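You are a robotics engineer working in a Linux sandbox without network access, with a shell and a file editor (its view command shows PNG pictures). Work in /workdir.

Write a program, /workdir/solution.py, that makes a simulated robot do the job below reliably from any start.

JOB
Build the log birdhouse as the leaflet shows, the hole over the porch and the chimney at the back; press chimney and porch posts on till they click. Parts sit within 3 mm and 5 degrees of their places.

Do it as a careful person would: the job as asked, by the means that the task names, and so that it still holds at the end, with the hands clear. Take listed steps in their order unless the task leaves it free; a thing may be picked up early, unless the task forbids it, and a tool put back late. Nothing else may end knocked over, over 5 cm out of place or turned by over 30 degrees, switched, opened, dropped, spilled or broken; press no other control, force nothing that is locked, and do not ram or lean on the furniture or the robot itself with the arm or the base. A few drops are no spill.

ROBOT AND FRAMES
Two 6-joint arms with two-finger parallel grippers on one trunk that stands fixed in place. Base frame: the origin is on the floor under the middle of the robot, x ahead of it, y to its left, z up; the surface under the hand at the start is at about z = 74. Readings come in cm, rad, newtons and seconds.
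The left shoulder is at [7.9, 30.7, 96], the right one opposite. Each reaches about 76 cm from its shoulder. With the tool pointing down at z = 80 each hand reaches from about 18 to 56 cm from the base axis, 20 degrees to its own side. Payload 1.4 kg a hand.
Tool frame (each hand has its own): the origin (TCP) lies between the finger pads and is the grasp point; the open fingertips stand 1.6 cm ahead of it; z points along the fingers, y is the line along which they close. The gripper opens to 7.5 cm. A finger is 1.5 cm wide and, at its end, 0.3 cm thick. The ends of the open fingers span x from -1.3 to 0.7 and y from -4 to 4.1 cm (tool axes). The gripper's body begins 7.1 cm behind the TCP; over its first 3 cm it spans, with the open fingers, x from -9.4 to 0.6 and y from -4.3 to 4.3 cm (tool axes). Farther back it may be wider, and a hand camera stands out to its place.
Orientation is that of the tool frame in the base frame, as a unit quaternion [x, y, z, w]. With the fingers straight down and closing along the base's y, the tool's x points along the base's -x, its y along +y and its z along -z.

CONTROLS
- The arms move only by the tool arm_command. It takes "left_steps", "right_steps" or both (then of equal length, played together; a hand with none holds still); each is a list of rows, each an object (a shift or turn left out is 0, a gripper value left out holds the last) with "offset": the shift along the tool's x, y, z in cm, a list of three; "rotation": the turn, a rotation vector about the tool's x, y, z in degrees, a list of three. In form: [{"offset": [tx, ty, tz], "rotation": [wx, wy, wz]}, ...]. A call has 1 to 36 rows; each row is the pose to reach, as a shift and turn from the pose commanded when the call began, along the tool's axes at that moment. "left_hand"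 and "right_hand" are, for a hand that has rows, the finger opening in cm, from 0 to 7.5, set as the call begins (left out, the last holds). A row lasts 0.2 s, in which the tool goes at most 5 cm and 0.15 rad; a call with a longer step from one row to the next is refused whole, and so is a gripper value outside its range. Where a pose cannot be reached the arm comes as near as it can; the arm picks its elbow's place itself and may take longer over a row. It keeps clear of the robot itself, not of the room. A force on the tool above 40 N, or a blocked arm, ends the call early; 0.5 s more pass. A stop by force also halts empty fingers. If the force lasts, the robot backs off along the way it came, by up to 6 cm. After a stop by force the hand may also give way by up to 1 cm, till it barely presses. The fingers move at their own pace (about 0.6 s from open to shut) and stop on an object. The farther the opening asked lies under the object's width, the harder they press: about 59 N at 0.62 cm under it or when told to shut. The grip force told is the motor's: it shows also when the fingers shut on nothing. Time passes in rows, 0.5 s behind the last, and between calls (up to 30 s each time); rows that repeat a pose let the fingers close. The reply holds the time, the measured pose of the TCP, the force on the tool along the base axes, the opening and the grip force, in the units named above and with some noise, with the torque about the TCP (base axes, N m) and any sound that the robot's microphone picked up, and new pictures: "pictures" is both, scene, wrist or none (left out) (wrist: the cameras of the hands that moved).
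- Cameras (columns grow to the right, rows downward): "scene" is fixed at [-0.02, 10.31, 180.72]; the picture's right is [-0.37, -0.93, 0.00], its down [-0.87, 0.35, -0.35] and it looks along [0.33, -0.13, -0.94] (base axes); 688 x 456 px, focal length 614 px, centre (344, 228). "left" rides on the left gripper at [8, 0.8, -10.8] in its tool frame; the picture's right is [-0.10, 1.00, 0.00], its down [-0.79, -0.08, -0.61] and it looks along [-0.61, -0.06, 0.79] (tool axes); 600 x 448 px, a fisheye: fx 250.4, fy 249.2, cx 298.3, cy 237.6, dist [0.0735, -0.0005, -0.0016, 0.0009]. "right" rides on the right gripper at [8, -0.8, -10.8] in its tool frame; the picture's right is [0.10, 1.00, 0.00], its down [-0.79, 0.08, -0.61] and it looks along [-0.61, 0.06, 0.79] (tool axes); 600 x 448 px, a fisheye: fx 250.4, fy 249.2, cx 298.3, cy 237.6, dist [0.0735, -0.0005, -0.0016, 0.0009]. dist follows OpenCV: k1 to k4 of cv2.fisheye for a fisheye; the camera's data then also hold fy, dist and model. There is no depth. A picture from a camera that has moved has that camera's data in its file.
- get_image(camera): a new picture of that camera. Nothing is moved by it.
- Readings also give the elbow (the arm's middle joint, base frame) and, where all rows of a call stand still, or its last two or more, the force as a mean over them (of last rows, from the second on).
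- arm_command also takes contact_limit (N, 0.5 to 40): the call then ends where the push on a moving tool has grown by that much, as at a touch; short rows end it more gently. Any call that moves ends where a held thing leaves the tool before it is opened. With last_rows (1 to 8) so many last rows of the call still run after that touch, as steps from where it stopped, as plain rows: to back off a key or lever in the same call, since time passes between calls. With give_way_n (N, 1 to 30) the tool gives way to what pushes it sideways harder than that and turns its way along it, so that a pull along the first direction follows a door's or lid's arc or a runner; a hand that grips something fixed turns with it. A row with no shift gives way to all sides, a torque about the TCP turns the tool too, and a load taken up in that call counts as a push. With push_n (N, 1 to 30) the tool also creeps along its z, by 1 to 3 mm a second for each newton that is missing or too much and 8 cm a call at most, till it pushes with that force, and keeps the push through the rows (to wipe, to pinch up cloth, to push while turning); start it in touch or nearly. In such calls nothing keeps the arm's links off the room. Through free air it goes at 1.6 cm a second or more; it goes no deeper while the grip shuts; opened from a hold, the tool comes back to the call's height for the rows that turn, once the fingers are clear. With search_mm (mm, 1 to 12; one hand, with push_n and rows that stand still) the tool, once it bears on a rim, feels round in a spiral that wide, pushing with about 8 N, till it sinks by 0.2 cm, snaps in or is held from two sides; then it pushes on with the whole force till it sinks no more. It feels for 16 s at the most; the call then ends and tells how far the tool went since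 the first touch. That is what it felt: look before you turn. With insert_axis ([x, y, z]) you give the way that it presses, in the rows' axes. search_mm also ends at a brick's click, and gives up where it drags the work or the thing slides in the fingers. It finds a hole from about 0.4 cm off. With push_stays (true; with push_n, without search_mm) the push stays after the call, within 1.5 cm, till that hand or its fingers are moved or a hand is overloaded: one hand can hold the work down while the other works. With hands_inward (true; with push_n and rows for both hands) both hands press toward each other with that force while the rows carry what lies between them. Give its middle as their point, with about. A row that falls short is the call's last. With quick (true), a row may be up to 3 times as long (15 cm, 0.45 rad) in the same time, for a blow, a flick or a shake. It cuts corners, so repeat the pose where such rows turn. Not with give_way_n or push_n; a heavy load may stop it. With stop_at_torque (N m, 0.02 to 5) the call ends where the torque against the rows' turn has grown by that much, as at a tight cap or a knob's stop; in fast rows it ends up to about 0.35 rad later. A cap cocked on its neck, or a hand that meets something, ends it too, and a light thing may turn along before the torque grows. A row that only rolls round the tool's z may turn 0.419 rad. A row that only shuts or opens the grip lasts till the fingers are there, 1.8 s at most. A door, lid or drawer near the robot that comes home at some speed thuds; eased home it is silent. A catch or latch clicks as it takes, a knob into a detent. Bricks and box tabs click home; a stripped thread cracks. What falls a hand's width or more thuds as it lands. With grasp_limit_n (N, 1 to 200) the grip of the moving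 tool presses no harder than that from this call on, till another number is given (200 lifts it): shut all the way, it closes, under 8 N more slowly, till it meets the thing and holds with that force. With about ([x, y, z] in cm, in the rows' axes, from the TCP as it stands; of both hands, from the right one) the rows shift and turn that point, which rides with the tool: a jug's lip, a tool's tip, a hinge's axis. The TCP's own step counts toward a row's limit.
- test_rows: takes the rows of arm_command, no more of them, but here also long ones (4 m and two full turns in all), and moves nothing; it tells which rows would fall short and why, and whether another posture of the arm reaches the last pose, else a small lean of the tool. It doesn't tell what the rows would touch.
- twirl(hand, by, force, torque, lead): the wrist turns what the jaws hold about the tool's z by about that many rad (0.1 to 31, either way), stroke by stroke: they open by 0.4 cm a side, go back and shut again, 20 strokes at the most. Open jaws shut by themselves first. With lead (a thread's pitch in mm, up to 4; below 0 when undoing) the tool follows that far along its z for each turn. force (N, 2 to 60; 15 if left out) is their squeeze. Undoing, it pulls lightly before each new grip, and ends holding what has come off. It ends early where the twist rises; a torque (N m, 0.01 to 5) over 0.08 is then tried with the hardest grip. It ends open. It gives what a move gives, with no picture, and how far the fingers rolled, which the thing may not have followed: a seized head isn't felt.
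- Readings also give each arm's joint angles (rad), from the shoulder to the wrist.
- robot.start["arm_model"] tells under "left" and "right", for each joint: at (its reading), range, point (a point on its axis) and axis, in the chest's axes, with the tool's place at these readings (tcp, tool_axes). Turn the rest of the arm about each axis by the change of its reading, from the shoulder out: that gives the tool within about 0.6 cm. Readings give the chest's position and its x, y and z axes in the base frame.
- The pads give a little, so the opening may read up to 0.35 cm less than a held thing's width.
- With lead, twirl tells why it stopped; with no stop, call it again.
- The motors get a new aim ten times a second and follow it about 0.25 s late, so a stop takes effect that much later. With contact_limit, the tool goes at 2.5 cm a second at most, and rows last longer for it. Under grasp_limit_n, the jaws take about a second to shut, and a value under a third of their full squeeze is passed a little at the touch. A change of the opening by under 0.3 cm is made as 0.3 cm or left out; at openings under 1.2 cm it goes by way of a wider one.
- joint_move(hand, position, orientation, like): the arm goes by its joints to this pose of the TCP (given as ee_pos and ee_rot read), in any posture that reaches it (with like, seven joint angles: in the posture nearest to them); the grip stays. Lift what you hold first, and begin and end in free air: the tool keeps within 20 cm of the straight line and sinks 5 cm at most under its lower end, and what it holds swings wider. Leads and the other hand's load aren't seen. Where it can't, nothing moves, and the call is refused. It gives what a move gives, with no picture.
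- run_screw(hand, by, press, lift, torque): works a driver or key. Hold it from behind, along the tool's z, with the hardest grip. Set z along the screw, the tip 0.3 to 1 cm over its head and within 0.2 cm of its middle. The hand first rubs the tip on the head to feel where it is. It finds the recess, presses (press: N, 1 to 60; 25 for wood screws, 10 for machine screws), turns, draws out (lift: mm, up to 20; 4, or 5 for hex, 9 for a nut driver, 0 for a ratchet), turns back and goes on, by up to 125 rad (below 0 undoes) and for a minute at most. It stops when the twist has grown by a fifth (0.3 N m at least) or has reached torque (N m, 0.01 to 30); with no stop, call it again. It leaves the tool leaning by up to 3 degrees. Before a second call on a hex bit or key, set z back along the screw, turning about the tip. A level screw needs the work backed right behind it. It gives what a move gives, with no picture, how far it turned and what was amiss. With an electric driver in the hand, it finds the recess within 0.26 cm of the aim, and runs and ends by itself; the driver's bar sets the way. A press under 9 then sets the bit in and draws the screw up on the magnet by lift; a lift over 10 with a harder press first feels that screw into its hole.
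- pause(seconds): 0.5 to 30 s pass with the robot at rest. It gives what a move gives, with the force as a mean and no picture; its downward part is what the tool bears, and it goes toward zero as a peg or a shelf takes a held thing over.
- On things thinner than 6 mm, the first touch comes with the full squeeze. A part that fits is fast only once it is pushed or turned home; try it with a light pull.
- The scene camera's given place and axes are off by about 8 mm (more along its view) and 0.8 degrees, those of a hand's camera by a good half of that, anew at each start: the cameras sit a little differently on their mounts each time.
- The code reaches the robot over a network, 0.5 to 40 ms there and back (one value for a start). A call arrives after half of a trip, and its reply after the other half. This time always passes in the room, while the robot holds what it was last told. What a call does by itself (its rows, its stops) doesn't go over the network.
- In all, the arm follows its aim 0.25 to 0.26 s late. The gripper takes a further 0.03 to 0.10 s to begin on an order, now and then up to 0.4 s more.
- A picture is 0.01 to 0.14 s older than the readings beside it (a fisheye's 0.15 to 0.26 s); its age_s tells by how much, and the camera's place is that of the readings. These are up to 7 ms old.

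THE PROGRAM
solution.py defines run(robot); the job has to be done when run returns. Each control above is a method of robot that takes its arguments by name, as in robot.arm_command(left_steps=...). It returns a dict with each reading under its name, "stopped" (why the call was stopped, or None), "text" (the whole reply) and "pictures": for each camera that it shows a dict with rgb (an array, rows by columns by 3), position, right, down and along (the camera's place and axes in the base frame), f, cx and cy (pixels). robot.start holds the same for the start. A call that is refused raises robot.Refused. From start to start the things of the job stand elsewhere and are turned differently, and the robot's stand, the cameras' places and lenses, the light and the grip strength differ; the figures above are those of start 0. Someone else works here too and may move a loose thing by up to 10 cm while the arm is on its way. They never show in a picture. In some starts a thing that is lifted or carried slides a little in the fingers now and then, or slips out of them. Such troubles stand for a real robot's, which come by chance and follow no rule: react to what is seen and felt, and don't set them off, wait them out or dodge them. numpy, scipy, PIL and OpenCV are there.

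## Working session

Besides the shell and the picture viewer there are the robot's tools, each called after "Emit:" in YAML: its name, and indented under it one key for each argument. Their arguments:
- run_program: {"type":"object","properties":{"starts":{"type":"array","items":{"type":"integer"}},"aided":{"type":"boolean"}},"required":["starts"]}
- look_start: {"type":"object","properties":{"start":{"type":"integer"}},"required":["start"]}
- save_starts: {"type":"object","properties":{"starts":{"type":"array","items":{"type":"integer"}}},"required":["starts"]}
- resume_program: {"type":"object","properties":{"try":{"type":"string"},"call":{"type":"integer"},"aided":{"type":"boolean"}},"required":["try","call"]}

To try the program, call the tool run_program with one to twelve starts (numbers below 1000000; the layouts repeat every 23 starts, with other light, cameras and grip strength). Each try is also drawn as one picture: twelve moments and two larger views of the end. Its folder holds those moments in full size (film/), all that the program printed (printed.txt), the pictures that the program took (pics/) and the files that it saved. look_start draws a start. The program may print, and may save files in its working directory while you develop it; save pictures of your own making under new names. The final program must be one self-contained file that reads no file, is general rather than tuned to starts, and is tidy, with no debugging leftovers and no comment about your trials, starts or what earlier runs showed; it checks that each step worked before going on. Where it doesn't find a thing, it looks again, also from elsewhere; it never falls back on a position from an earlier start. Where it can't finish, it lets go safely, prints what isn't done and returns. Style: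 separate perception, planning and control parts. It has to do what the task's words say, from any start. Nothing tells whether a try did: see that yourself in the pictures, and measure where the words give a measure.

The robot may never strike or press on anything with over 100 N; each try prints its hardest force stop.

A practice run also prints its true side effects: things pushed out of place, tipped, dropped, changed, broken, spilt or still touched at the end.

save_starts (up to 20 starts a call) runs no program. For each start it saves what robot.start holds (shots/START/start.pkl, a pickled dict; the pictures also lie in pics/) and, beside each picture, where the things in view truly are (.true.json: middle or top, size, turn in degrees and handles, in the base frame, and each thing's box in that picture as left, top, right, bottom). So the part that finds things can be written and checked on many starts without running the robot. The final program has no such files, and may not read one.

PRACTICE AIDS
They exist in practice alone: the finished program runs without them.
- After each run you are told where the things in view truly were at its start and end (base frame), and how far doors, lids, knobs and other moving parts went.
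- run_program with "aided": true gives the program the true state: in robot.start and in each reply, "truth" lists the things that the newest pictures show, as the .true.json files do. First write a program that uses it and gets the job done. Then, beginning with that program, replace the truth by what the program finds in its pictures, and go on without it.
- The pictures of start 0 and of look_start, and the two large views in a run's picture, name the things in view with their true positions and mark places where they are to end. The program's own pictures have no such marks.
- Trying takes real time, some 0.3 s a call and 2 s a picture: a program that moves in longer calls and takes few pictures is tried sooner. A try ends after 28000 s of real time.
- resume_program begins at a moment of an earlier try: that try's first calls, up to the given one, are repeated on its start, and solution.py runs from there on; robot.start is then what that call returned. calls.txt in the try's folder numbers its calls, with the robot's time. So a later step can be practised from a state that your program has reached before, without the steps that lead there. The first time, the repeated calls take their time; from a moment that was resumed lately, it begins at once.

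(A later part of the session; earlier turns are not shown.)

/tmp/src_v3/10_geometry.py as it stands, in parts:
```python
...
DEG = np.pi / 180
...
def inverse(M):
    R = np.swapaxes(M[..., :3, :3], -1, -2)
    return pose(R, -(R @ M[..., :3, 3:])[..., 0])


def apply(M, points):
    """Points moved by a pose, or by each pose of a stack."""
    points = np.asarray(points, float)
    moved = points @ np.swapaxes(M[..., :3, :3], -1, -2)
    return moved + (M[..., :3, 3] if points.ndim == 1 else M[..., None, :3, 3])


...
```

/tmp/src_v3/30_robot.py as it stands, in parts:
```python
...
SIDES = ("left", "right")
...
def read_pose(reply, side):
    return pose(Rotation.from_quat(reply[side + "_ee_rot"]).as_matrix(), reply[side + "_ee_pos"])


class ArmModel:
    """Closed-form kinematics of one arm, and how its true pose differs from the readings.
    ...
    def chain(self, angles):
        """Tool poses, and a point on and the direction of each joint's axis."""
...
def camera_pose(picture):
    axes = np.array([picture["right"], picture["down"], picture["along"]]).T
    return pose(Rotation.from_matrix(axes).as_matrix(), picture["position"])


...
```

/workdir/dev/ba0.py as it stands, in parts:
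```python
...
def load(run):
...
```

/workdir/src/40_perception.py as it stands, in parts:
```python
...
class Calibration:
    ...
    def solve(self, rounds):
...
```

```bash
cd /workdir && sed -n 290,540p src/70_job.py; cat dev/hooks.py
```

```text
                    self.carry_out(move)
            if gap(site, self.floor.pose)[0] < 0.01 and gap(site, self.floor.pose)[1] < 0.01:
                self.sited = True
                return
            way = floor_way(self.floor.pose, site)
            if not any(in_floors_way(way, thing, spare=0.3) for thing in self.loose):
                self.slide_floor(site)
        raise Trouble("the floor could not be brought within reach")

    def slide_floor(self, site):
        hold, way = plan_slide(self.models, self.room, self.house, site)
        if hold is None:
            raise Trouble("no hand can get hold of the floor")
        self.attempt, self.house_seen = hold, False
        arm, grip = self.arms[hold.model], inverse(self.floor.pose) @ hold.tool
        rise = TABLE + DOWEL_TOP + 2.5 - hold.tool[Z, 3]
        self.travel(arm, raised(hold.tool, rise), hold.opening)
        view = arm.look()
        self.check_surroundings(view)
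        seen = self.locate_house(view)
        if gap(seen, way[0])[0] > 1.5:
            raise Changed("the floor stands otherwise than planned for")
        if self.grasp(arm, seen @ grip, hold.width):
            arm.slide(floor_way(self.floor.pose, way[-1], 30) @ inverse(self.floor.pose) @ raised(seen, 0.15) @ grip)
            self.move_house(level(self.floor.at(arm.tool @ inverse(grip))))
        self.house_seen = False
        arm.set_opening(hold.opening)
        arm.glide(raised(arm.tool, rise), step=0.8)
        self.locate_house(arm.look())

    # ---- Building -----------------------------------------------------------

    def open_seats(self):
        """The seats of the leaflet's first step that is not done."""
        return next(seats for seats in ([seat for seat in step if seat not in self.built] for step in LEAFLET) if seats)

    def fill(self, seats):
        """Makes the next move toward filling one of the seats."""
        for seat in seats:
            candidates = [thing for thing in self.loose if thing.kind is seat.kind]
            move, final = plan_delivery(self.models, self.room, candidates, seat.on(self.floor.pose), seat.entry + 2.2)
            if final:
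                return self.insert(self.pick(move.thing, move.take), seat, move.give)
            if move:
                return self.carry_out(move)
        self.make_way(seats[0])

    def make_way(self, seat):
        """Moves a loose part that keeps the hands from a seat or from its part; failing that, the house."""
        goal = seat.on(self.floor.pose)
        tests = [(goal, lambda room: firm_holds(self.models, room, goal, seat.entry + 2.2))]
        tests += [(thing, lambda room, thing=thing: find_holds(self.models, room, thing))
                  for thing in self.loose if thing.kind is seat.kind]
        for target, is_free in tests:
            move = None if is_free(self.room) else plan_unblocking(self.models, self.room, self.loose, target, is_free)
            if move:
                return self.carry_out(move)
        self.sited = False
        raise Trouble(f"there is no way to bring a {seat.kind.name} to its place")

    def hand_over(self, arm):
        """Goes on with a part that is still in the hand after a setback: to its seat, or else to the table."""
        self.see_held(arm, arm.look())
        for seat in (seat for seat in self.open_seats() if self.sited and seat.kind is arm.held.kind):
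            hold = hold_as_it_is(arm.model, self.room, arm.held, arm.grip_width + 0.12, seat.on(self.floor.pose),
                                 seat.entry + 2.2)
            if hold and not self.room.reluctance(arm.model, hold.tool):
                return self.insert(arm, seat, hold)
        self.put_down(arm)

    def take_aim(self, arm, seat, place):
        """Where the held part should go and where it is, from one picture of both the part and the house."""
        view = arm.look()
        part = self.see_held(arm, view)
        floor_pose = self.locate_house(view, [part])
        house = [thing.at(floor_pose @ inverse(self.floor.pose) @ thing.pose) for thing in self.house]
        bearer = house.pop(self.house.index(self.built.get(seat.bearer, self.floor)))
        return sight_closely(view, bearer, house + [part]) @ place, part

    def line_up(self, arm, seat, place, planned, nearer):
        """Brings the held part just over its dowels or peg, so much nearer to the camera than they seem to be.

        Returns the tool pose that seats it.
        """
        tool, probe = planned, pose(p=nearer * unit(planned[:3, X] * (1, 1, 0)))
        for height in (1.0, 0.6, 0.6, 0.6):
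            tool, before = probe @ self.take_aim(arm, seat, place)[0] @ inverse(arm.held.pose), tool
            distance, angle = gap(tool, before)
            if height < 1 and distance < 0.25 and angle < 1.5 * DEG:
                break
            if distance > 0.8 or angle > 4 * DEG:
                if not hold_as_it_is(arm.model, self.room, arm.held, arm.grip_width, seat.on(self.floor.pose), seat.entry):
                    raise Trouble(f"the {seat.kind.name} has slid too far in the hand")
                arm.glide(raised(tool, seat.entry + 1.6))
            arm.glide(raised(tool, seat.entry + height + 0.3))
            arm.learn_lag()
            arm.glide(raised(tool, seat.entry + height))
        arm.settle(raised(tool, seat.entry + 0.3))
        return tool

    def thread(self, arm, seat, place, tool):
        """Lowers the lined-up part to its seat, and looks on the way whether it has gone on."""
        arm.glide(raised(tool, seat.entry - 1.0), step=0.2)
        if arm.clicked:
            return True
        goal, part = self.take_aim(arm, seat, place)
        aside, above = misfit(part, goal)
        if above > seat.entry - 0.4 or aside > (1.0 if seat.clicks else 0.3):
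            return False
        way = goal[:3, 3] - part.pose[:3, 3]
        tool = pose(p=way * (0, 0, 1) if seat.clicks else way) @ arm.tool
        if seat.kind in LOGS:
            arm.sway_down(raised(tool, -0.2), 1.1, 0.3)
        else:
            arm.glide(raised(tool, -0.1), step=0.5)
        return seat.clicks or arm.tool[Z, 3] < tool[Z, 3] + 0.6

    def press_home(self, arm, seat):
        """Presses the part on its peg harder and harder till it clicks."""
        for force in PRESSES:
            if not arm.clicked:
                arm.press_down((arm.read @ arm.held.pose)[:3, 3], force)
        if not arm.clicked:
            self.faults[seat] = "did not click"

    def insert(self, arm, seat, hold):
        """Puts the held part on its seat, lets go and makes sure that it sits."""
        self.attempt, arm.clicked = hold, False
        bearer_pose = self.floor.pose @ seat.bearer.pose if seat.bearer else self.floor.pose
        place, tool = inverse(bearer_pose) @ hold.thing.pose, hold.tool
        self.travel(arm, raised(tool, seat.entry + 2.2))
        for nearer in PEG_PROBES if seat.clicks else DOWEL_PROBES:
            tool = self.line_up(arm, seat, place, tool, nearer)
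            if self.thread(arm, seat, place, tool):
                break
            arm.glide(raised(tool, seat.entry + 1.6))
        else:
            raise Trouble(f"the {seat.kind.name} does not go on")
        if seat.clicks:
            self.press_home(arm, seat)
        self.let_go(arm, seat, hold.opening)

    def let_go(self, arm, seat, opening):
        """Leaves the part on its seat. If it is seen to sit too high, it is taken again and worked down."""
        tool, arm.held, self.built[seat] = arm.tool, None, seat.on(self.floor.pose)
        for sway in (0.4, 0.55, 0.7, None):
            arm.set_opening(opening)
            arm.glide(raised(tool, seat.entry + 2.2), step=1.0)
            if self.height_over_seat(arm.look(), seat) < (0.13 if seat.kind in LOGS else 0.4) or seat.clicks:
                break
            if sway is None:
                self.faults[seat] = "sat too high when it was let go"
            elif self.grasp(arm, tool, arm.grip_width):
                arm.sway_down(raised(tool, -0.6), 1.2, sway)

    def height_over_seat(self, view, seat):
        """How much too high a part lies that has been put on the house."""
        part = self.built[seat]
        floor_pose = self.locate_house(view)
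        house = [thing.at(floor_pose @ inverse(self.floor.pose) @ thing.pose) for thing in self.house if thing is not part]
        goal = seat.on(floor_pose)
        fit = Fit([view], [goal], house, PLAY * (2, 2, 4, 8, 8, 4), MEDIUM, restarts=6)
        if seat is ROOF_SEAT and fit.support > 0.5:
            part.pose = self.floor.pose @ inverse(floor_pose) @ fit.pose
        self.note(seat, fit)
        if fit.support < 0.4:
            raise Lost(f"the {seat.kind.name} is not seen on its seat", self.built.pop(seat).middle)
        return misfit(part.at(fit.pose), goal.pose)[1]

    def note(self, *a):
        pass

    def step(self):
        """Does the one thing that is due."""
        self.attempt = None
        holder = next((arm for arm in self.arms.values() if arm.held), None)
        if self.house_moved:
            self.find_house()
        elif holder:
            self.hand_over(holder)
        elif self.leads:
            self.search([])
        elif any(self.missing[seat.kind] for seat in self.open_seats()):
            self.search_everywhere()
        elif not self.sited:
            self.prepare_site()
        else:
            self.fill(self.open_seats())

    def recover(self, trouble):
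        """Gets the hands clear after a setback and notes what has to be looked into."""
        if isinstance(trouble, Lost):
            self.leads.append(trouble.place)
        elif isinstance(trouble, HouseMoved):
            self.house_moved = True
        elif self.attempt and not isinstance(trouble, Changed):
            self.failed.append(self.attempt)
        for arm in self.arms.values():
            if not arm.parked:
                self.get_clear(arm)

    def get_clear(self, arm):
        """Lifts a hand straight up out of the work, and notices if it has lost its part."""
        arm.stand_still()
        if arm.held and not arm.grips_something:
            self.leads.append(np.r_[apply(arm.tool, arm.held.middle)[:2], TABLE + 1])
            arm.held = None
        elif not arm.held and arm.squeezes:
            arm.set_opening(arm.opening + 1.2)
        tools = raised(arm.tool, np.arange(0, 13.0))
        tools = tools[np.cumprod(arm.model.angles_for(tools)[1] > 0) > 0]
        if len(tools):
            clear = self.room.clearance(tools, hand_outline(arm.model, arm.opening, arm.held))[:, 0]
            arm.glide(tools[np.argmax(np.minimum(clear, 1.4) + 0.001 * np.minimum(tools[:, Z, 3], TABLE + 9))], step=0.6)

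    def build(self):
        self.get_bearings()
        setbacks = 0
        while self.todo and setbacks < 8:
            try:
                left = len(self.todo)
                self.step()
                setbacks *= len(self.todo) == left
            except Trouble as trouble:
                print(f"Setback: {trouble}.")
                setbacks += 1
                with contextlib.suppress(Trouble):
                    self.recover(trouble)

    def finish(self):
        """Puts down whatever a hand still holds and takes the hands away."""
        for arm in self.arms.values():
            if arm.held:
                with contextlib.suppress(Trouble):
                    self.put_down(arm)
            with contextlib.suppress(Trouble):
                self.park(arm)


def run(robot):
    builder = Builder(robot)
    try:
        builder.build()
    except Trouble as trouble:
        print(f"Stopped: {trouble}.")
    builder.finish()
    for seat, fault in builder.faults.items():
        print(f"A {seat.kind.name} {fault}.")
    left = Counter(seat.kind.name for seat in builder.todo)
    print("Not in place: " + ", ".join(f"{count} x {name}" for name, count in left.items()) if left
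          else "The birdhouse is built.")


# ---------------- development hooks (not part of the final program) ----------------
import pickle, time, traceback, os, sys
np.set_printoptions(precision=2, suppress=True, linewidth=200)
_LOG = open('log.txt', 'w'); _S = dict(calls=0, t=0.0, views=0, truth={})
def _log(*a): print(f"[{_S['calls']} {_S['t']:.0f}s]", *a, file=_LOG, flush=True)
_SHARED = {k.name: k for k in PARTS + [FLOOR]}; _SHARED.update({k.name + '.shape': k.shape for k in PARTS + [FLOOR]}); _SHARED.update({f'seat{i}': s for i, s in enumerate(SEATS)})
class _P(pickle.Pickler):
    def persistent_id(self, o):
        if isinstance(o, _Robot): return 'robot'
        if isinstance(o, (Kind, Shape, Seat)): return next((n for n, v in _SHARED.items() if v is o), None)
class _U(pickle.Unpickler):
    def find_class(self, m, n): return globals()[n] if n in globals() and not m.startswith('numpy') else super().find_class(m, n)
    def persistent_load(self, n): return _S.get('robot') if n == 'robot' else _SHARED[n]
def _dump(o, name):
    import types; m = sys.modules.setdefault(__name__, types.ModuleType(__name__)); m.__dict__.update({k: v for k, v in globals().items() if isinstance(v, type)})
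    with open(name, 'wb') as f: _P(f).dump(o)
class _Robot:
    def __init__(self, r): self.r, self.start, self.Refused = r, r.start, r.Refused
    def __getattr__(self, name):
        def call(**k):
            _S['calls'] += 1
            out = getattr(self.r, name)(**k); _S['t'] = out.get('t', _S['t'])
            if name == 'get_image' and out.get('truth'): _S['truth'] = out['truth']; pickle.dump(out['truth'], open(f"t{_S['calls']:04d}.pkl", 'wb'))
            if name == 'arm_command':
                side = 'left' if 'left_steps' in k else 'right'
                extra = [l for l in out['text'].split('\n') if not l.startswith(('left_', 'right_', 'left joints', 'right joints', 't:', 'chest', 'time'))]
                if _S.get('pressing'): _log('     F', out[side + '_ft_force'], read_pose(out, side)[:3, 3])
                opts = {a: b for a, b in k.items() if not a.endswith('_steps')}
                if out['stopped'] or opts or extra: _log('   cmd', side, len(k[side + '_steps']), opts, 'w', out[side + '_width'], 'F', out[side + '_ft_force'], out['stopped'] or '', ' | '.join(extra)[:400])
            if name == 'test_rows' and 'fall short' in out['text']: _log('   TEST', out['text'][:500].replace('\n', ' '), len(list(k.values())[0]))
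            return out
        return call
def _wrap(cls, name, before=None, after=None):
    f = getattr(cls, name)
    def g(self, *a, **k):
        if before: before(self, *a, **k)
        r = f(self, *a, **k)
        if after: after(self, r, *a, **k)
        return r
    setattr(cls, name, g)
def _wrapf(name, after):
    f = globals()[name]
    def g(*a, **k):
        t = time.process_time(); r = f(*a, **k); after(r, time.process_time() - t, *a, **k); return r
    globals()[name] = g
def _tw(A, B): return np.r_[B[:3, 3] - A[:3, 3], Rotation.from_matrix(B[:3, :3] @ A[:3, :3].T).as_rotvec() / DEG]
def _look(arm, v):
    _S['views'] += 1; b = _S.get('b'); s = {k: x for k, x in v.__dict__.items() if k not in ('tones', '_colours', 'rgb', 'open')}
    _dump(dict(view=s, held=arm.held, house=b.house, loose=b.loose), f"v{_S['calls']:04d}.pkl"); _log('   look', arm.side, v.tool[:3, 3])
_wrap(Arm, 'look', after=_look)
def _moved(arm, r, tool, *a, **k):
    if not _S.get('in'): _log('     glide miss', _tw(tool, arm.tool), 'F', arm.reply[arm.side + '_ft_force'])
_wrap(Arm, 'glide', after=_moved)
def _s0(arm, *a): _S['in'] = _S['calls']
def _s1(arm, r, tool, *a): n = _S['calls'] - _S.pop('in'); _log('     settle', n, _tw(tool, arm.tool))
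_wrap(Arm, 'settle', _s0, _s1)
_wrapf('sight_part', lambda f, t, v, th, o: _log(f'   part {th.kind.name} sup {f.support:.2f}/{f.count}', _tw(th.pose, f.pose), f'{t:.1f}s'))
_wrapf('sight_held', lambda f, t, v, h: _log(f'   held sup {f.support:.2f}/{f.count}', to_twist(inverse(v.tool) @ f.pose @ inverse(h.pose)) * np.r_[1, 1, 1, [1 / DEG] * 3], f'{t:.1f}s'))
_wrapf('sight_house', lambda f, t, v, h, *a: _log(f'   house sup {f.support:.2f}/{f.count}', _tw(h[0].pose, f.pose), f'{t:.1f}s')) if 'sight_house' in globals() else 0
_wrapf('find_parts', lambda r, t, v, w, k: _log('  find', len(v), 'views', {k.name: n for k, n in w.items()} if len(w) < 4 else len(w), 'found', len(r[0]), 'doubt', [(x.kind.name, x.middle[:2].round().tolist(), round(float(x.support), 2)) for x in r[1][:3]], f'{t:.1f}s'))
_wrapf('choose_site', lambda r, t, m, room, h, s: _log('  site', h[0].pose[:2, 3], round(heading(h[0].pose) / DEG), '->', r and (r[0][:2, 3], round(heading(r[0]) / DEG), [x.kind.name for x in r[1]]), f'{t:.1f}s'))
def _hold(h): return f"{h.model.side} {h.thing.middle[:2].round(1)} pitch {np.degrees(np.arcsin(-h.tool[2, 0])):.0f} w{h.width:.1f}/{h.opening:.1f} c{h.cost:.1f}"
_wrap(Builder, 'pick', lambda b, t, h: _log(' pick', t.kind.name, _hold(h)))
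_wrap(Builder, 'set_down', lambda b, a, h: _log(' set_down', _hold(h)))
_wrap(Builder, 'insert', lambda b, a, s, h: _log(' insert', SEATS.index(s), _hold(h)))
_wrap(Builder, 'look_at', lambda b, p, *a, **k: _log(' look_at', p, a))
_wrap(Builder, 'slide_floor', lambda b, s: _log(' slide'))
_wrap(Builder, 'note', lambda b, s, f, *a: _log(f'   SEAT {SEATS.index(s)} sup {f.support:.2f}/{f.count}', np.array(a), _tw(s.on(b.floor.pose).pose, f.pose)))
_wrapf('misfit', lambda r, t, *a: _log('   misfit', np.array(r)))
_wrap(Arm, 'press_down', lambda a, p, f: _log('   press', f, a.tool[:3, 3]), lambda a, r, p, f: _log('   pressed', a.clicked, a.tool[:3, 3]))
_wrap(Arm, 'sway_down', after=lambda a, r, t, *x: _log('     sway', x, _tw(t, a.tool), 'F', a.reply[a.side + '_ft_force']))
_wrap(Builder, 'line_up', lambda b, a, s, p, t, n: n and _log('   probe', n))
def _ckpt(b):
    _log('STEP', 20 - len(b.todo)); _dump((b, _S['calls']), f"ck{_S['calls']:04d}.pkl")
_wrap(Builder, 'step', _ckpt)
_init = Trouble.__init__
def _trouble(self, *a): Exception.__init__(self, *a); _log('TROUBLE', type(self).__name__, *a)
Trouble.__init__ = _trouble
_binit = Builder.__init__
def _builder(self, robot):
    if RESUME:
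        b, _S['calls'] = _U(open(RESUME, 'rb')).load(); self.__dict__.update(b.__dict__); _fresh(self)
    else: _binit(self, robot)
    _S['b'] = self
Builder.__init__ = _builder
def _fresh(b):
    for a in b.arms.values(): a.__dict__.setdefault('clicked', False)
    for k, v in dict(surveys=0, faults={}, house_seen=False).items(): b.__dict__.setdefault(k, v)
_bear = Builder.get_bearings
Builder.get_bearings = lambda self: None if RESUME else _bear(self)
_run = run
def run(robot):
    _S['robot'] = _Robot(robot)
    try: _run(_S['robot'])
    except Exception:
        _log(traceback.format_exc()); print(traceback.format_exc()[-300:])
    b = _S['b']; _log('END todo', len(b.todo)); print('todo', len(b.todo), 'calls', _S['calls'], 'cpu', round(time.process_time()))
```

```bash
cd /workdir && for s in 5 7; do echo == $s; grep -nE "TROUBLE|stopped|leant|left the tool" runs/024_start$s/log.txt | cut -c1-170 | head -20; done; ls runs/024_start5 | grep -v pkl; ls runs/024_start5/film
```

```text
== 5
729:[619 895s] TROUBLE Changed the chimney lies otherwise than planned for
838:[704 1025s] TROUBLE HouseMoved the house does not look as expected
911:[768 1138s]    cmd right 21 {'right_hand': 3.3} w 3.34 F [0.3, -1.0, 0.2]  the right forearm leant on something, up to 12 N
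924:[777 1152s] TROUBLE HouseMoved the house does not look as expected
937:[793 1182s] TROUBLE Trouble the house is not found again
950:[807 1205s] TROUBLE Trouble the house is not found again
963:[821 1229s] TROUBLE Trouble the house is not found again
976:[835 1253s] TROUBLE Trouble the house is not found again
989:[849 1277s] TROUBLE Trouble the house is not found again
1002:[863 1300s] TROUBLE Trouble the house is not found again
1015:[877 1323s] TROUBLE Trouble the house is not found again
== 7
182:[199 340s]    cmd left 18 {} w 0.0 F [-1.9, 0.0, -0.5] stopped in row 5 (left hand): the held thing left the tool; the commanded pose is now the measured one stopped 
183:[200 340s] TROUBLE Trouble the left arm stopped: stopped in row 5 (left hand): the held thing left the tool; the commanded pose is now the measured one
503:[500 810s] TROUBLE Trouble the long plain log does not go on
605:[577 903s] TROUBLE Trouble the long plain log does not go on
707:[650 990s] TROUBLE Trouble the long plain log does not go on
809:[729 1082s] TROUBLE Trouble the long plain log does not go on
911:[807 1173s] TROUBLE Trouble the long plain log does not go on
925:[818 1185s] TROUBLE Lost the long plain log did not stay where it was put
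1047:[970 1462s] TROUBLE Trouble a long plain log is not found
1119:[1067 1616s] TROUBLE Trouble a long plain log is not found
calls.txt
film
film.png
log.txt
pics
printed.txt
solution.py
00_0s.png
01_42s.png
02_111s.png
03_154s.png
04_218s.png
05_304s.png
06_473s.png
07_655s.png
08_854s.png
09_999s.png
10_1179s.png
11_1350s.png
```

```bash
cd /workdir && cat dev/lib.py; cat py
```

```text
import glob,os,pickle,sys,time
for _f in sorted(glob.glob('/workdir/src/[0-9]*.py')): exec(compile(open(_f).read(),_f,'exec'),globals())
np.set_printoptions(precision=2,suppress=True,linewidth=170)
def draw(view,things,sc=2,col=(255,0,255),crop=None):
    im=cv2.resize(view.rgb[...,::-1],None,fx=sc,fy=sc,interpolation=cv2.INTER_CUBIC)
    for t in things:
        e=Edges.of(view,[t],[o for o in things if o is not t])
        for u in view.project(apply(t.pose,e.points)): cv2.circle(im,tuple(int(round(x*16)) for x in (u+.5)*sc-.5),10,col,-1,cv2.LINE_AA,4)
    return im
def zoom(view,P,half,things=(),n=380,gamma=1):
    z=unit(P-view.eye); x=unit(np.cross(z,[0,0,1])); y=np.cross(z,x); d=norm(P-view.eye)
    g=(np.arange(n)+.5)/n*2*half-half; W=P+g[None,:,None]*x+g[:,None,None]*y; im=sample(np.ascontiguousarray(view.rgb[...,::-1]),view.project(W),cv2.INTER_CUBIC)
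    if gamma!=1: im=((im/255.)**gamma*255).astype(np.uint8)
    for t in things:
        e=Edges.of(view,[t],[o for o in things if o is not t]); Q=apply(t.pose,e.points)-view.eye; Q=Q*(d/(Q@z))[:,None]
        for u in (np.c_[Q@x,Q@y]+half)/(2*half)*n-.5: cv2.circle(im,tuple(int(round(a*16)) for a in u),11,(255,0,255),-1,cv2.LINE_AA,4)
    return im
def grid(ims,cols,out='/tmp/m1.png',scale=1):
    ims=list(ims)+[np.zeros_like(ims[0])]*(-len(ims)%cols); M=np.vstack([np.hstack(ims[i:i+cols]) for i in range(0,len(ims),cols)])
    cv2.imwrite(out,M if scale==1 else cv2.resize(M,None,fx=scale,fy=scale,interpolation=cv2.INTER_AREA))
def yaw_of(M): return np.degrees(np.arctan2(M[1,0],M[0,0]))
def topview(things,bg=None,sc=4,extra=(),text=''):
    lo=np.array([12,-64]); im=np.full((68*sc,124*sc,3),60,np.uint8) if bg is None else cv2.resize(bg,(124*sc,68*sc))[::-1,::-1].copy()
    def px(P): return np.c_[(60-P[:,1])*sc,(80-P[:,0])*sc].round().astype(np.int32)
    for t,f in [(t,1) for t in things]+[(t,0) for t in extra]:
        c={GREEN:(80,200,80),BRIGHT:(255,255,255)}.get(t.kind.colour,(80,80,220) if t.kind is CHIMNEY else (120,180,230))
        h=cv2.convexHull(px(apply(t.pose,t.shape.corners)))
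        cv2.fillConvexPoly(im,h,c) if f else cv2.polylines(im,[h],True,(255,0,255),1)
        if t.kind is FLOOR:
            for u in px(apply(t.pose,np.array([(*p,0) for p in PORCH_PEGS]))): cv2.circle(im,tuple(int(x) for x in u),3,(0,0,0) if f else (255,0,255),-1)
    cv2.putText(im,text,(3,68*sc-5),0,.5,(0,255,255),1)
    return im
RUNS={int(r.split('start')[1]):r for r in ['010_start%d'%k for k in(0,1,2,3,5,10,13,20)]+['011_start%d'%k for k in(4,6,7,8,9,11,12,14)]}
_SHARED = {k.name: k for k in PARTS + [FLOOR]}; _SHARED.update({k.name + '.shape': k.shape for k in PARTS + [FLOOR]}); _SHARED.update({f'seat{i}': s for i, s in enumerate(SEATS)})
class _U(pickle.Unpickler):
    def find_class(self, m, n): return globals()[n] if n in globals() and not m.startswith('numpy') else super().find_class(m, n)
    def persistent_load(self, n): return None if n == 'robot' else _SHARED[n]
def loadp(p): return _U(open('/workdir/runs/'+p,'rb')).load()
def vlist(run): return sorted(int(os.path.basename(f)[1:5]) for f in glob.glob(f'/workdir/runs/{run}/v[0-9]*.pkl'))
def loadv(run,n):
    d=loadp(f'{run}/v{n:04d}.pkl'); vs=vlist(run); pics=sorted(glob.glob(f'/workdir/runs/{run}/pics/*_left.png')+glob.glob(f'/workdir/runs/{run}/pics/*_right.png'),key=lambda f:int(os.path.basename(f).split('_')[0]))
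    v=View.__new__(View); v.__dict__.update(d['view']); f=pics[len(pics)-len(vs)+vs.index(n)]; assert v.model.side in f
    v.rgb=np.ascontiguousarray(cv2.imread(f)[...,::-1]); red, green, blue = np.moveaxis(v.rgb.astype(np.float32), 2, 0)
    v.tones=cv2.GaussianBlur(np.dstack([(red + green + blue) / 3, red - blue, 1.5 * green - 0.75 * (red + blue)]),(0,0),0.6); v._colours=None; v.open=v._open_pixels()
    return v,d['held'],d['house'],d['loose']
def drawfit(fit,sc=2,extra=()):
    e=fit.edges[0]; view=e.view
    im=cv2.resize(view.rgb[...,::-1],None,fx=sc,fy=sc,interpolation=cv2.INTER_CUBIC)
    for f in (fit,*extra):
        e=f.edges[0]; e.search(f.relative(e),2); a=e.agreement(f.relative(e))
        for u,g in zip(view.project(apply(f.pose,e.points)),a): cv2.circle(im,tuple(int(round(x*16)) for x in (u+.5)*sc-.5),16,(255,255,0) if g>.5 else (255,0,255),-1,cv2.LINE_AA,4)
    return im
def renew(house):
    f=house[0].at(level(house[0])); return [f]+[s.on(f.pose) for s in SEATS[:len(house)-1]]
#!/bin/bash
cd /workdir/dev; export OMP_NUM_THREADS=1 OPENBLAS_NUM_THREADS=1; PYTHONPATH=/workdir/dev:$PYTHONPATH exec python3 "$@"
```

```bash
cd /workdir && W=150 ./show 024_start5 610 795 | head -90
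```

```text
[610] held sup 0.74/393 [-0.02 -0. -0.02 0.07 -0.1 0.06]
[610] house sup 0.74/275 [-0.03 0.09 0.08 0.01 0.08 0.07]
[610] misfit [0.15 1.3 ]
[614] house sup 0.81/627 [-0.08 0.03 -0.09 -0.18 0.08 -0.08]
[614] SEAT 16 sup 0.88/454 [] [ 0.06 0.06 -0.12 -0.06 -0.14 0.01]
[614] misfit [ 0.03 -0.02]
[614] pick chimney left [55.5 35.5] pitch 47 w2.5/4.2 c0.2
[619] part chimney sup 0.78/164 [ -3.21 1. -0.01 0.01 0.13 -178.89]
[619] TROUBLE Changed the chimney lies otherwise than planned for
[621] pick chimney left [55.8 35.3] pitch 46 w2.5/4.2 c0.1
[624] part chimney sup 0.80/179 [-0.22 0.07 0.07 0.08 0.26 -1.66]
[629] set_down left [ 34.5 -21. ] pitch 46 w2.5/4.2 c0.1
[638] part chimney sup 0.89/179 [-0.04 0.01 -0.04 0.27 0.18 -0.17]
[638] pick chimney right [ 34.4 -21. ] pitch -33 w2.5/4.2 c0.3
[638] look_at [ 34.45 -20.99 75.18] (19, 1, <function Builder.pick.<locals>.<lambda> at 0x7f0590ff5940>)
[643] part chimney sup 0.79/164 [-0.01 0.52 0.01 -0.17 -0.06 0.31]
[646] part chimney sup 0.65/109 [ 0.13 0.32 0.09 0.02 -0.05 0.3 ]
[651] insert 17 right [49.7 -4.8] pitch 55 w2.5/4.2 c0.1
[653] probe 0.2
[654] held sup 0.88/36 [ 0.11 -0.03 0.02 0. -0.17 -0.11]
[654] house sup 0.76/247 [-0.31 -0.01 -0.06 -0. 0.03 0.22]
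[657] held sup 0.89/38 [ 0.01 0.01 0.03 0.05 -0.01 -0.02]
[657] house sup 0.73/255 [-0.01 0.04 -0.04 -0.02 0. -0.17]
[665] held sup 0.84/39 [-0.01 -0.02 -0.01 0.02 -0.09 -0.07]
[665] house sup 0.53/242 [-0.23 -0.03 -0.16 -0.19 0.14 -2.09]
[665] misfit [0.54 1.41]
[666] probe 0.55
[667] held sup 0.89/39 [ 0.02 0. -0.03 0.04 -0.04 0. ]
[667] house sup 0.72/244 [ 0.31 -0.13 -0.01 -0.04 -0.03 1.78]
[670] held sup 0.89/39 [-0.02 0.01 0.01 0.05 -0. 0.02]
[670] house sup 0.75/261 [-0.04 0.01 -0.06 -0.09 -0.02 0.09]
[674] held sup 0.84/38 [ 0.03 0.01 -0.02 0.01 -0.04 0.09]
[674] house sup 0.37/245 [-0.3 -0.25 -0.19 0.04 0.28 0.53]
[674] misfit [0.59 1.39]
[675] probe -0.15
[676] held sup 0.88/38 [-0.01 -0.01 0.01 0.06 -0.06 -0.14]
[676] house sup 0.72/250 [ 0.33 0.21 -0.02 -0.06 -0. -0.5 ]
[679] held sup 0.89/39 [-0.02 -0.01 0. 0.03 -0.04 -0.05]
[679] house sup 0.72/249 [ 0.03 -0.02 -0.04 -0.03 0. -0.07]
[682] held sup 0.76/38 [ 0.04 0.01 -0.02 -0.01 0.01 0.06]
[682] house sup 0.65/228 [-0.21 -0.09 -0. -0.14 0. -0.19]
[682] misfit [0.36 0.25]
[683] press 12 [49.17 -5.13 95.44]
[685] pressed False [49.31 -5.12 95.42]
[685] press 18 [49.31 -5.12 95.42]
[687] cmd right 20 {} w 2.34 F [0.2, -0.8, 1.7] heard: snap
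[687] pressed True [49.31 -5.11 95.31]
[690] house sup 0.64/340 [ 0.28 0.26 -0.04 -0.01 0.11 0.6 ]
[690] SEAT 17 sup 0.83/146 [] [ 0.05 0.02 0.16 0.28 -0.18 0.17]
[690] misfit [0.01 0.22]
[690] pick porch post left [33.6 33.3] pitch -35 w1.6/3.3 c0.5
[695] part porch post sup 0.85/105 [ 0.12 0.22 0.18 0.04 -0.05 0.25]
[700] insert 18 left [ 39.9 -16.2] pitch 55 w1.6/3.3 c0.4
[703] probe 0.2
[704] held sup 0.60/58 [-0.12 0.01 -0.22 -0.07 -0.4 0.1 ]
[704] house sup 0.45/746 [ 0.11 -0.2 0.06 -0.35 -0.09 -0.87]
[704] TROUBLE HouseMoved the house does not look as expected
[706] look_at [44.1 -7.92 77. ] (30,)
[715] held sup 0.76/56 [ 0. 0.04 0.13 -0.2 -0.15 0.26]
[715] insert 18 left [ 40.2 -16.3] pitch 54 w1.6/3.3 c0.4
[719] probe 0.2
[720] held sup 0.54/56 [-0.04 -0.04 -0.06 0.17 -0.31 -0.18]
[720] house sup 0.41/731 [-0.25 -0.11 0.07 -0.29 0.01 -0.55]
[723] held sup 0.51/55 [ 0.03 0. -0.05 0.01 -0.21 -0.01]
[723] house sup 0.45/693 [ 0.01 0. 0.08 -0.26 0.06 0.09]
[729] held sup 0.50/55 [-0.04 0.02 -0.03 0.02 -0.19 -0.06]
[729] house sup 0.55/657 [ 0.22 0.34 -0.15 0.07 0.2 0.53]
[729] misfit [0.4 1.27]
[730] probe 0.55
[731] held sup 0.52/55 [ 0.04 0.01 -0.04 0.03 -0.17 -0.04]
[731] house sup 0.43/717 [ 0.02 -0.15 0.15 -0.28 0.05 -0.33]
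[734] held sup 0.55/55 [ 0.01 -0.02 -0. 0.11 -0.17 -0.15]
[734] house sup 0.44/708 [ 0.01 0.02 0.08 -0.17 0.11 0.15]
[742] held sup 0.50/56 [-0.04 -0. 0.09 0.02 -0.06 -0.02]
[742] house sup 0.53/640 [-0.1 0.02 0.03 0.14 0.12 0.24]
[742] misfit [0.19 0.2 ]
[743] press 12 [ 39.13 -16.11 78.6 ]
[745] cmd left 20 {} w 1.46 F [-0.2, 0.6, 0.1] heard: snap
[745] pressed True [ 39.08 -16.1 78.52]
[748] house sup 0.46/841 [ 0.07 0.01 0.13 -0.13 0.11 0.39]
[748] SEAT 18 sup 0.74/100 [] [-0.06 0. 0.26 -0.2 0.02 -0. ]
[748] misfit [0.07 0.1 ]
[748] pick porch post left [41.9 31.9] pitch 44 w1.6/3.3 c0.3
[751] part porch post sup 0.90/103 [ 0.06 0.02 0.16 -0.01 -0.13 -0.09]
[756] set_down left [ 32. -28.5] pitch 44 w1.6/3.3 c0.4
[764] part porch post sup 0.91/102 [-0.07 -0.18 0.09 -0.1 0.01 -0.51]
[764] pick porch post right [ 31.9 -28.7] pitch -35 w1.6/3.3 c0.3
[768] cmd right 21 {'right_hand': 3.3} w 3.34 F [0.3, -1.0, 0.2] the right forearm leant on something, up to 12 N
[769] part porch post sup 0.92/109 [ 0.43 0.13 0.14 0.05 -0.02 0.49]
[774] insert 19 right [35.2 -7.5] pitch 55 w1.6/3.3 c0.4
```

View /workdir/runs/024_start5/film.png

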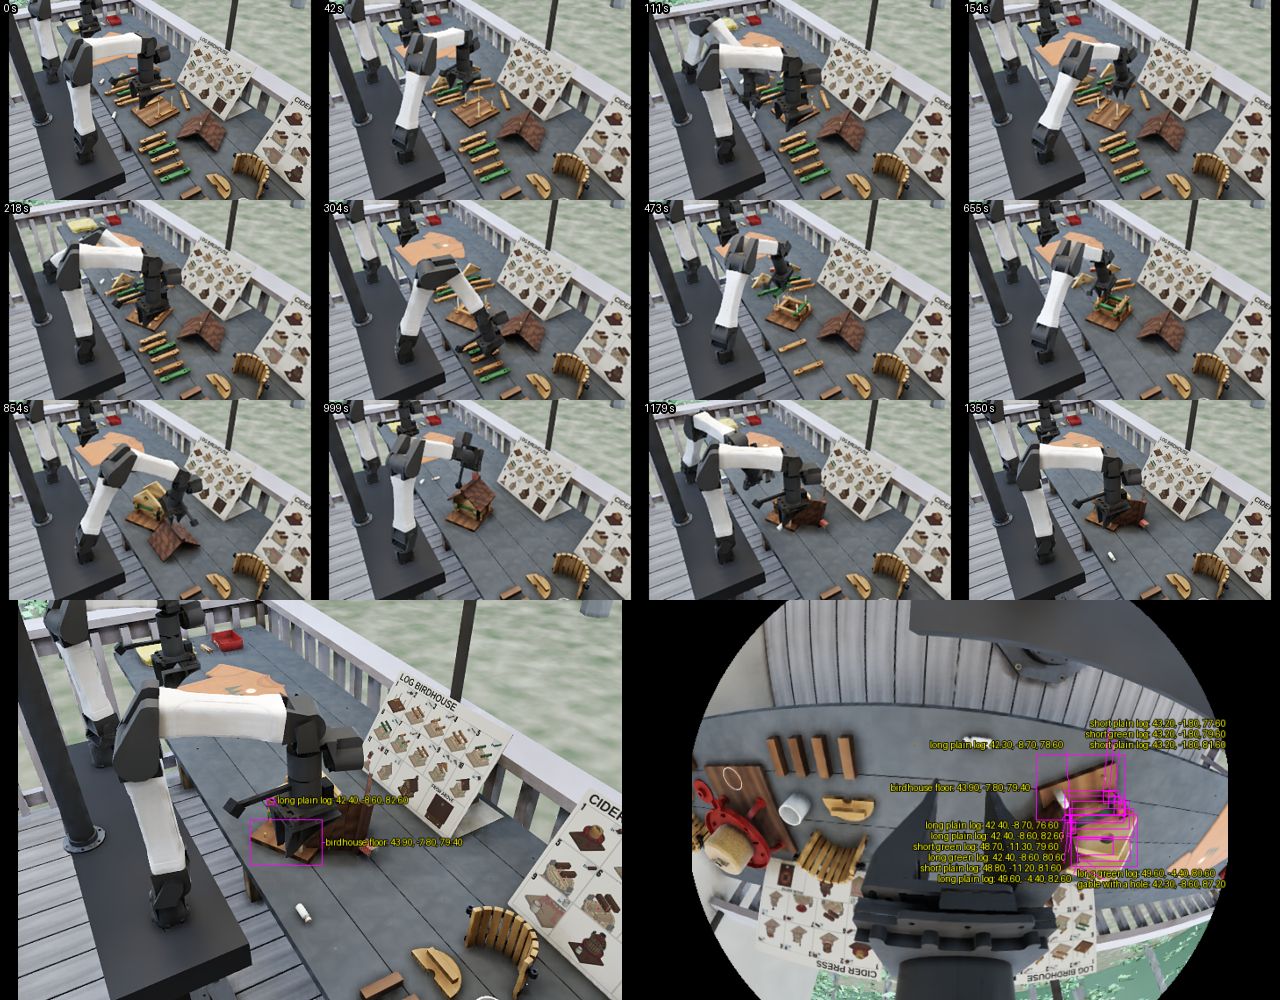

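View /workdir/runs/024_start5/film/05_304s.png

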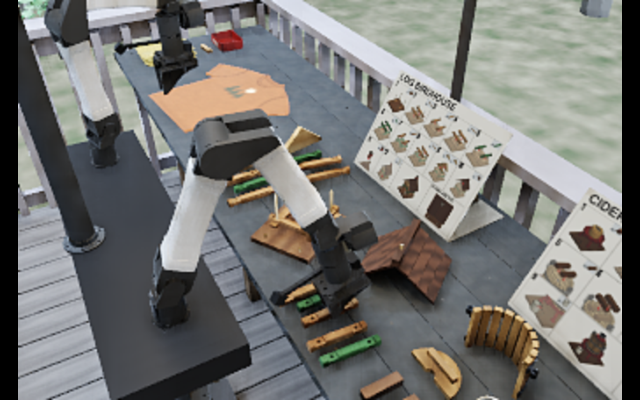

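```bash
cd /workdir && cat > /tmp/t.py <<'E'
from lib import *
import json
st=pickle.load(open('/workdir/shots/0/start.pkl','rb'))
pic=st['pictures']['scene']; im=cv2.resize(pic['rgb'][...,::-1],None,fx=2,fy=2,interpolation=cv2.INTER_CUBIC); im=((im/255.)**0.6*255).astype(np.uint8)
C=camera_pose(pic)
def pr(P):
    q=apply(inverse(C),np.atleast_2d(P)); return np.c_[q[:,0]/q[:,2]*pic['f']+pic['cx'],q[:,1]/q[:,2]*pic['f']+pic['cy']]*2, q[:,2]
for s in SIDES:
    m=ArmModel(st,s); a=m.solve(read_pose(st,s))[0]; T,P,A=m.chain(a); print(s,m.links,m.wrist,P,m.lowest/DEG,m.highest/DEG)
    u,d=pr(np.vstack([P,T[:3,3]]))
    for x,dd in zip(u,d): cv2.circle(im,tuple(x.round().astype(int)),int(2*pic['f']*4/dd),(255,0,255),1); cv2.circle(im,tuple(x.round().astype(int)),2,(255,0,255),-1)
cv2.imwrite('/tmp/m1.png',im)
E
./py /tmp/t.py
```

```text
left [ 2.   26.4  25.22  7.4 ] [ -4.4   -0.01 -16.63] [[  6.    30.    96.  ]
 [  7.89  30.67  96.  ]
 [ 10.57  31.62 122.25]
 [ 34.27  40.01 124.29]
 [ 34.27  40.01 116.89]
 [ 34.27  40.01 116.89]] [-173.01  -28.    -11.75  -11.75  -88.   -117.99] [147.99 178.   161.25 164.25  88.   118.01]
right [ 2.   26.4  25.22  7.4 ] [ -4.4   -0.   -16.63] [[  6.   -30.    96.  ]
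 [  7.99 -29.8   96.  ]
 [  7.93 -29.81 122.4 ]
 [ 32.94 -27.3  124.43]
 [ 32.94 -27.3  117.03]
 [ 32.94 -27.3  117.03]] [-147.99  -28.01  -11.77  -11.76  -88.   -118.01] [173.01 177.99 161.23 164.24  88.   117.99]
```

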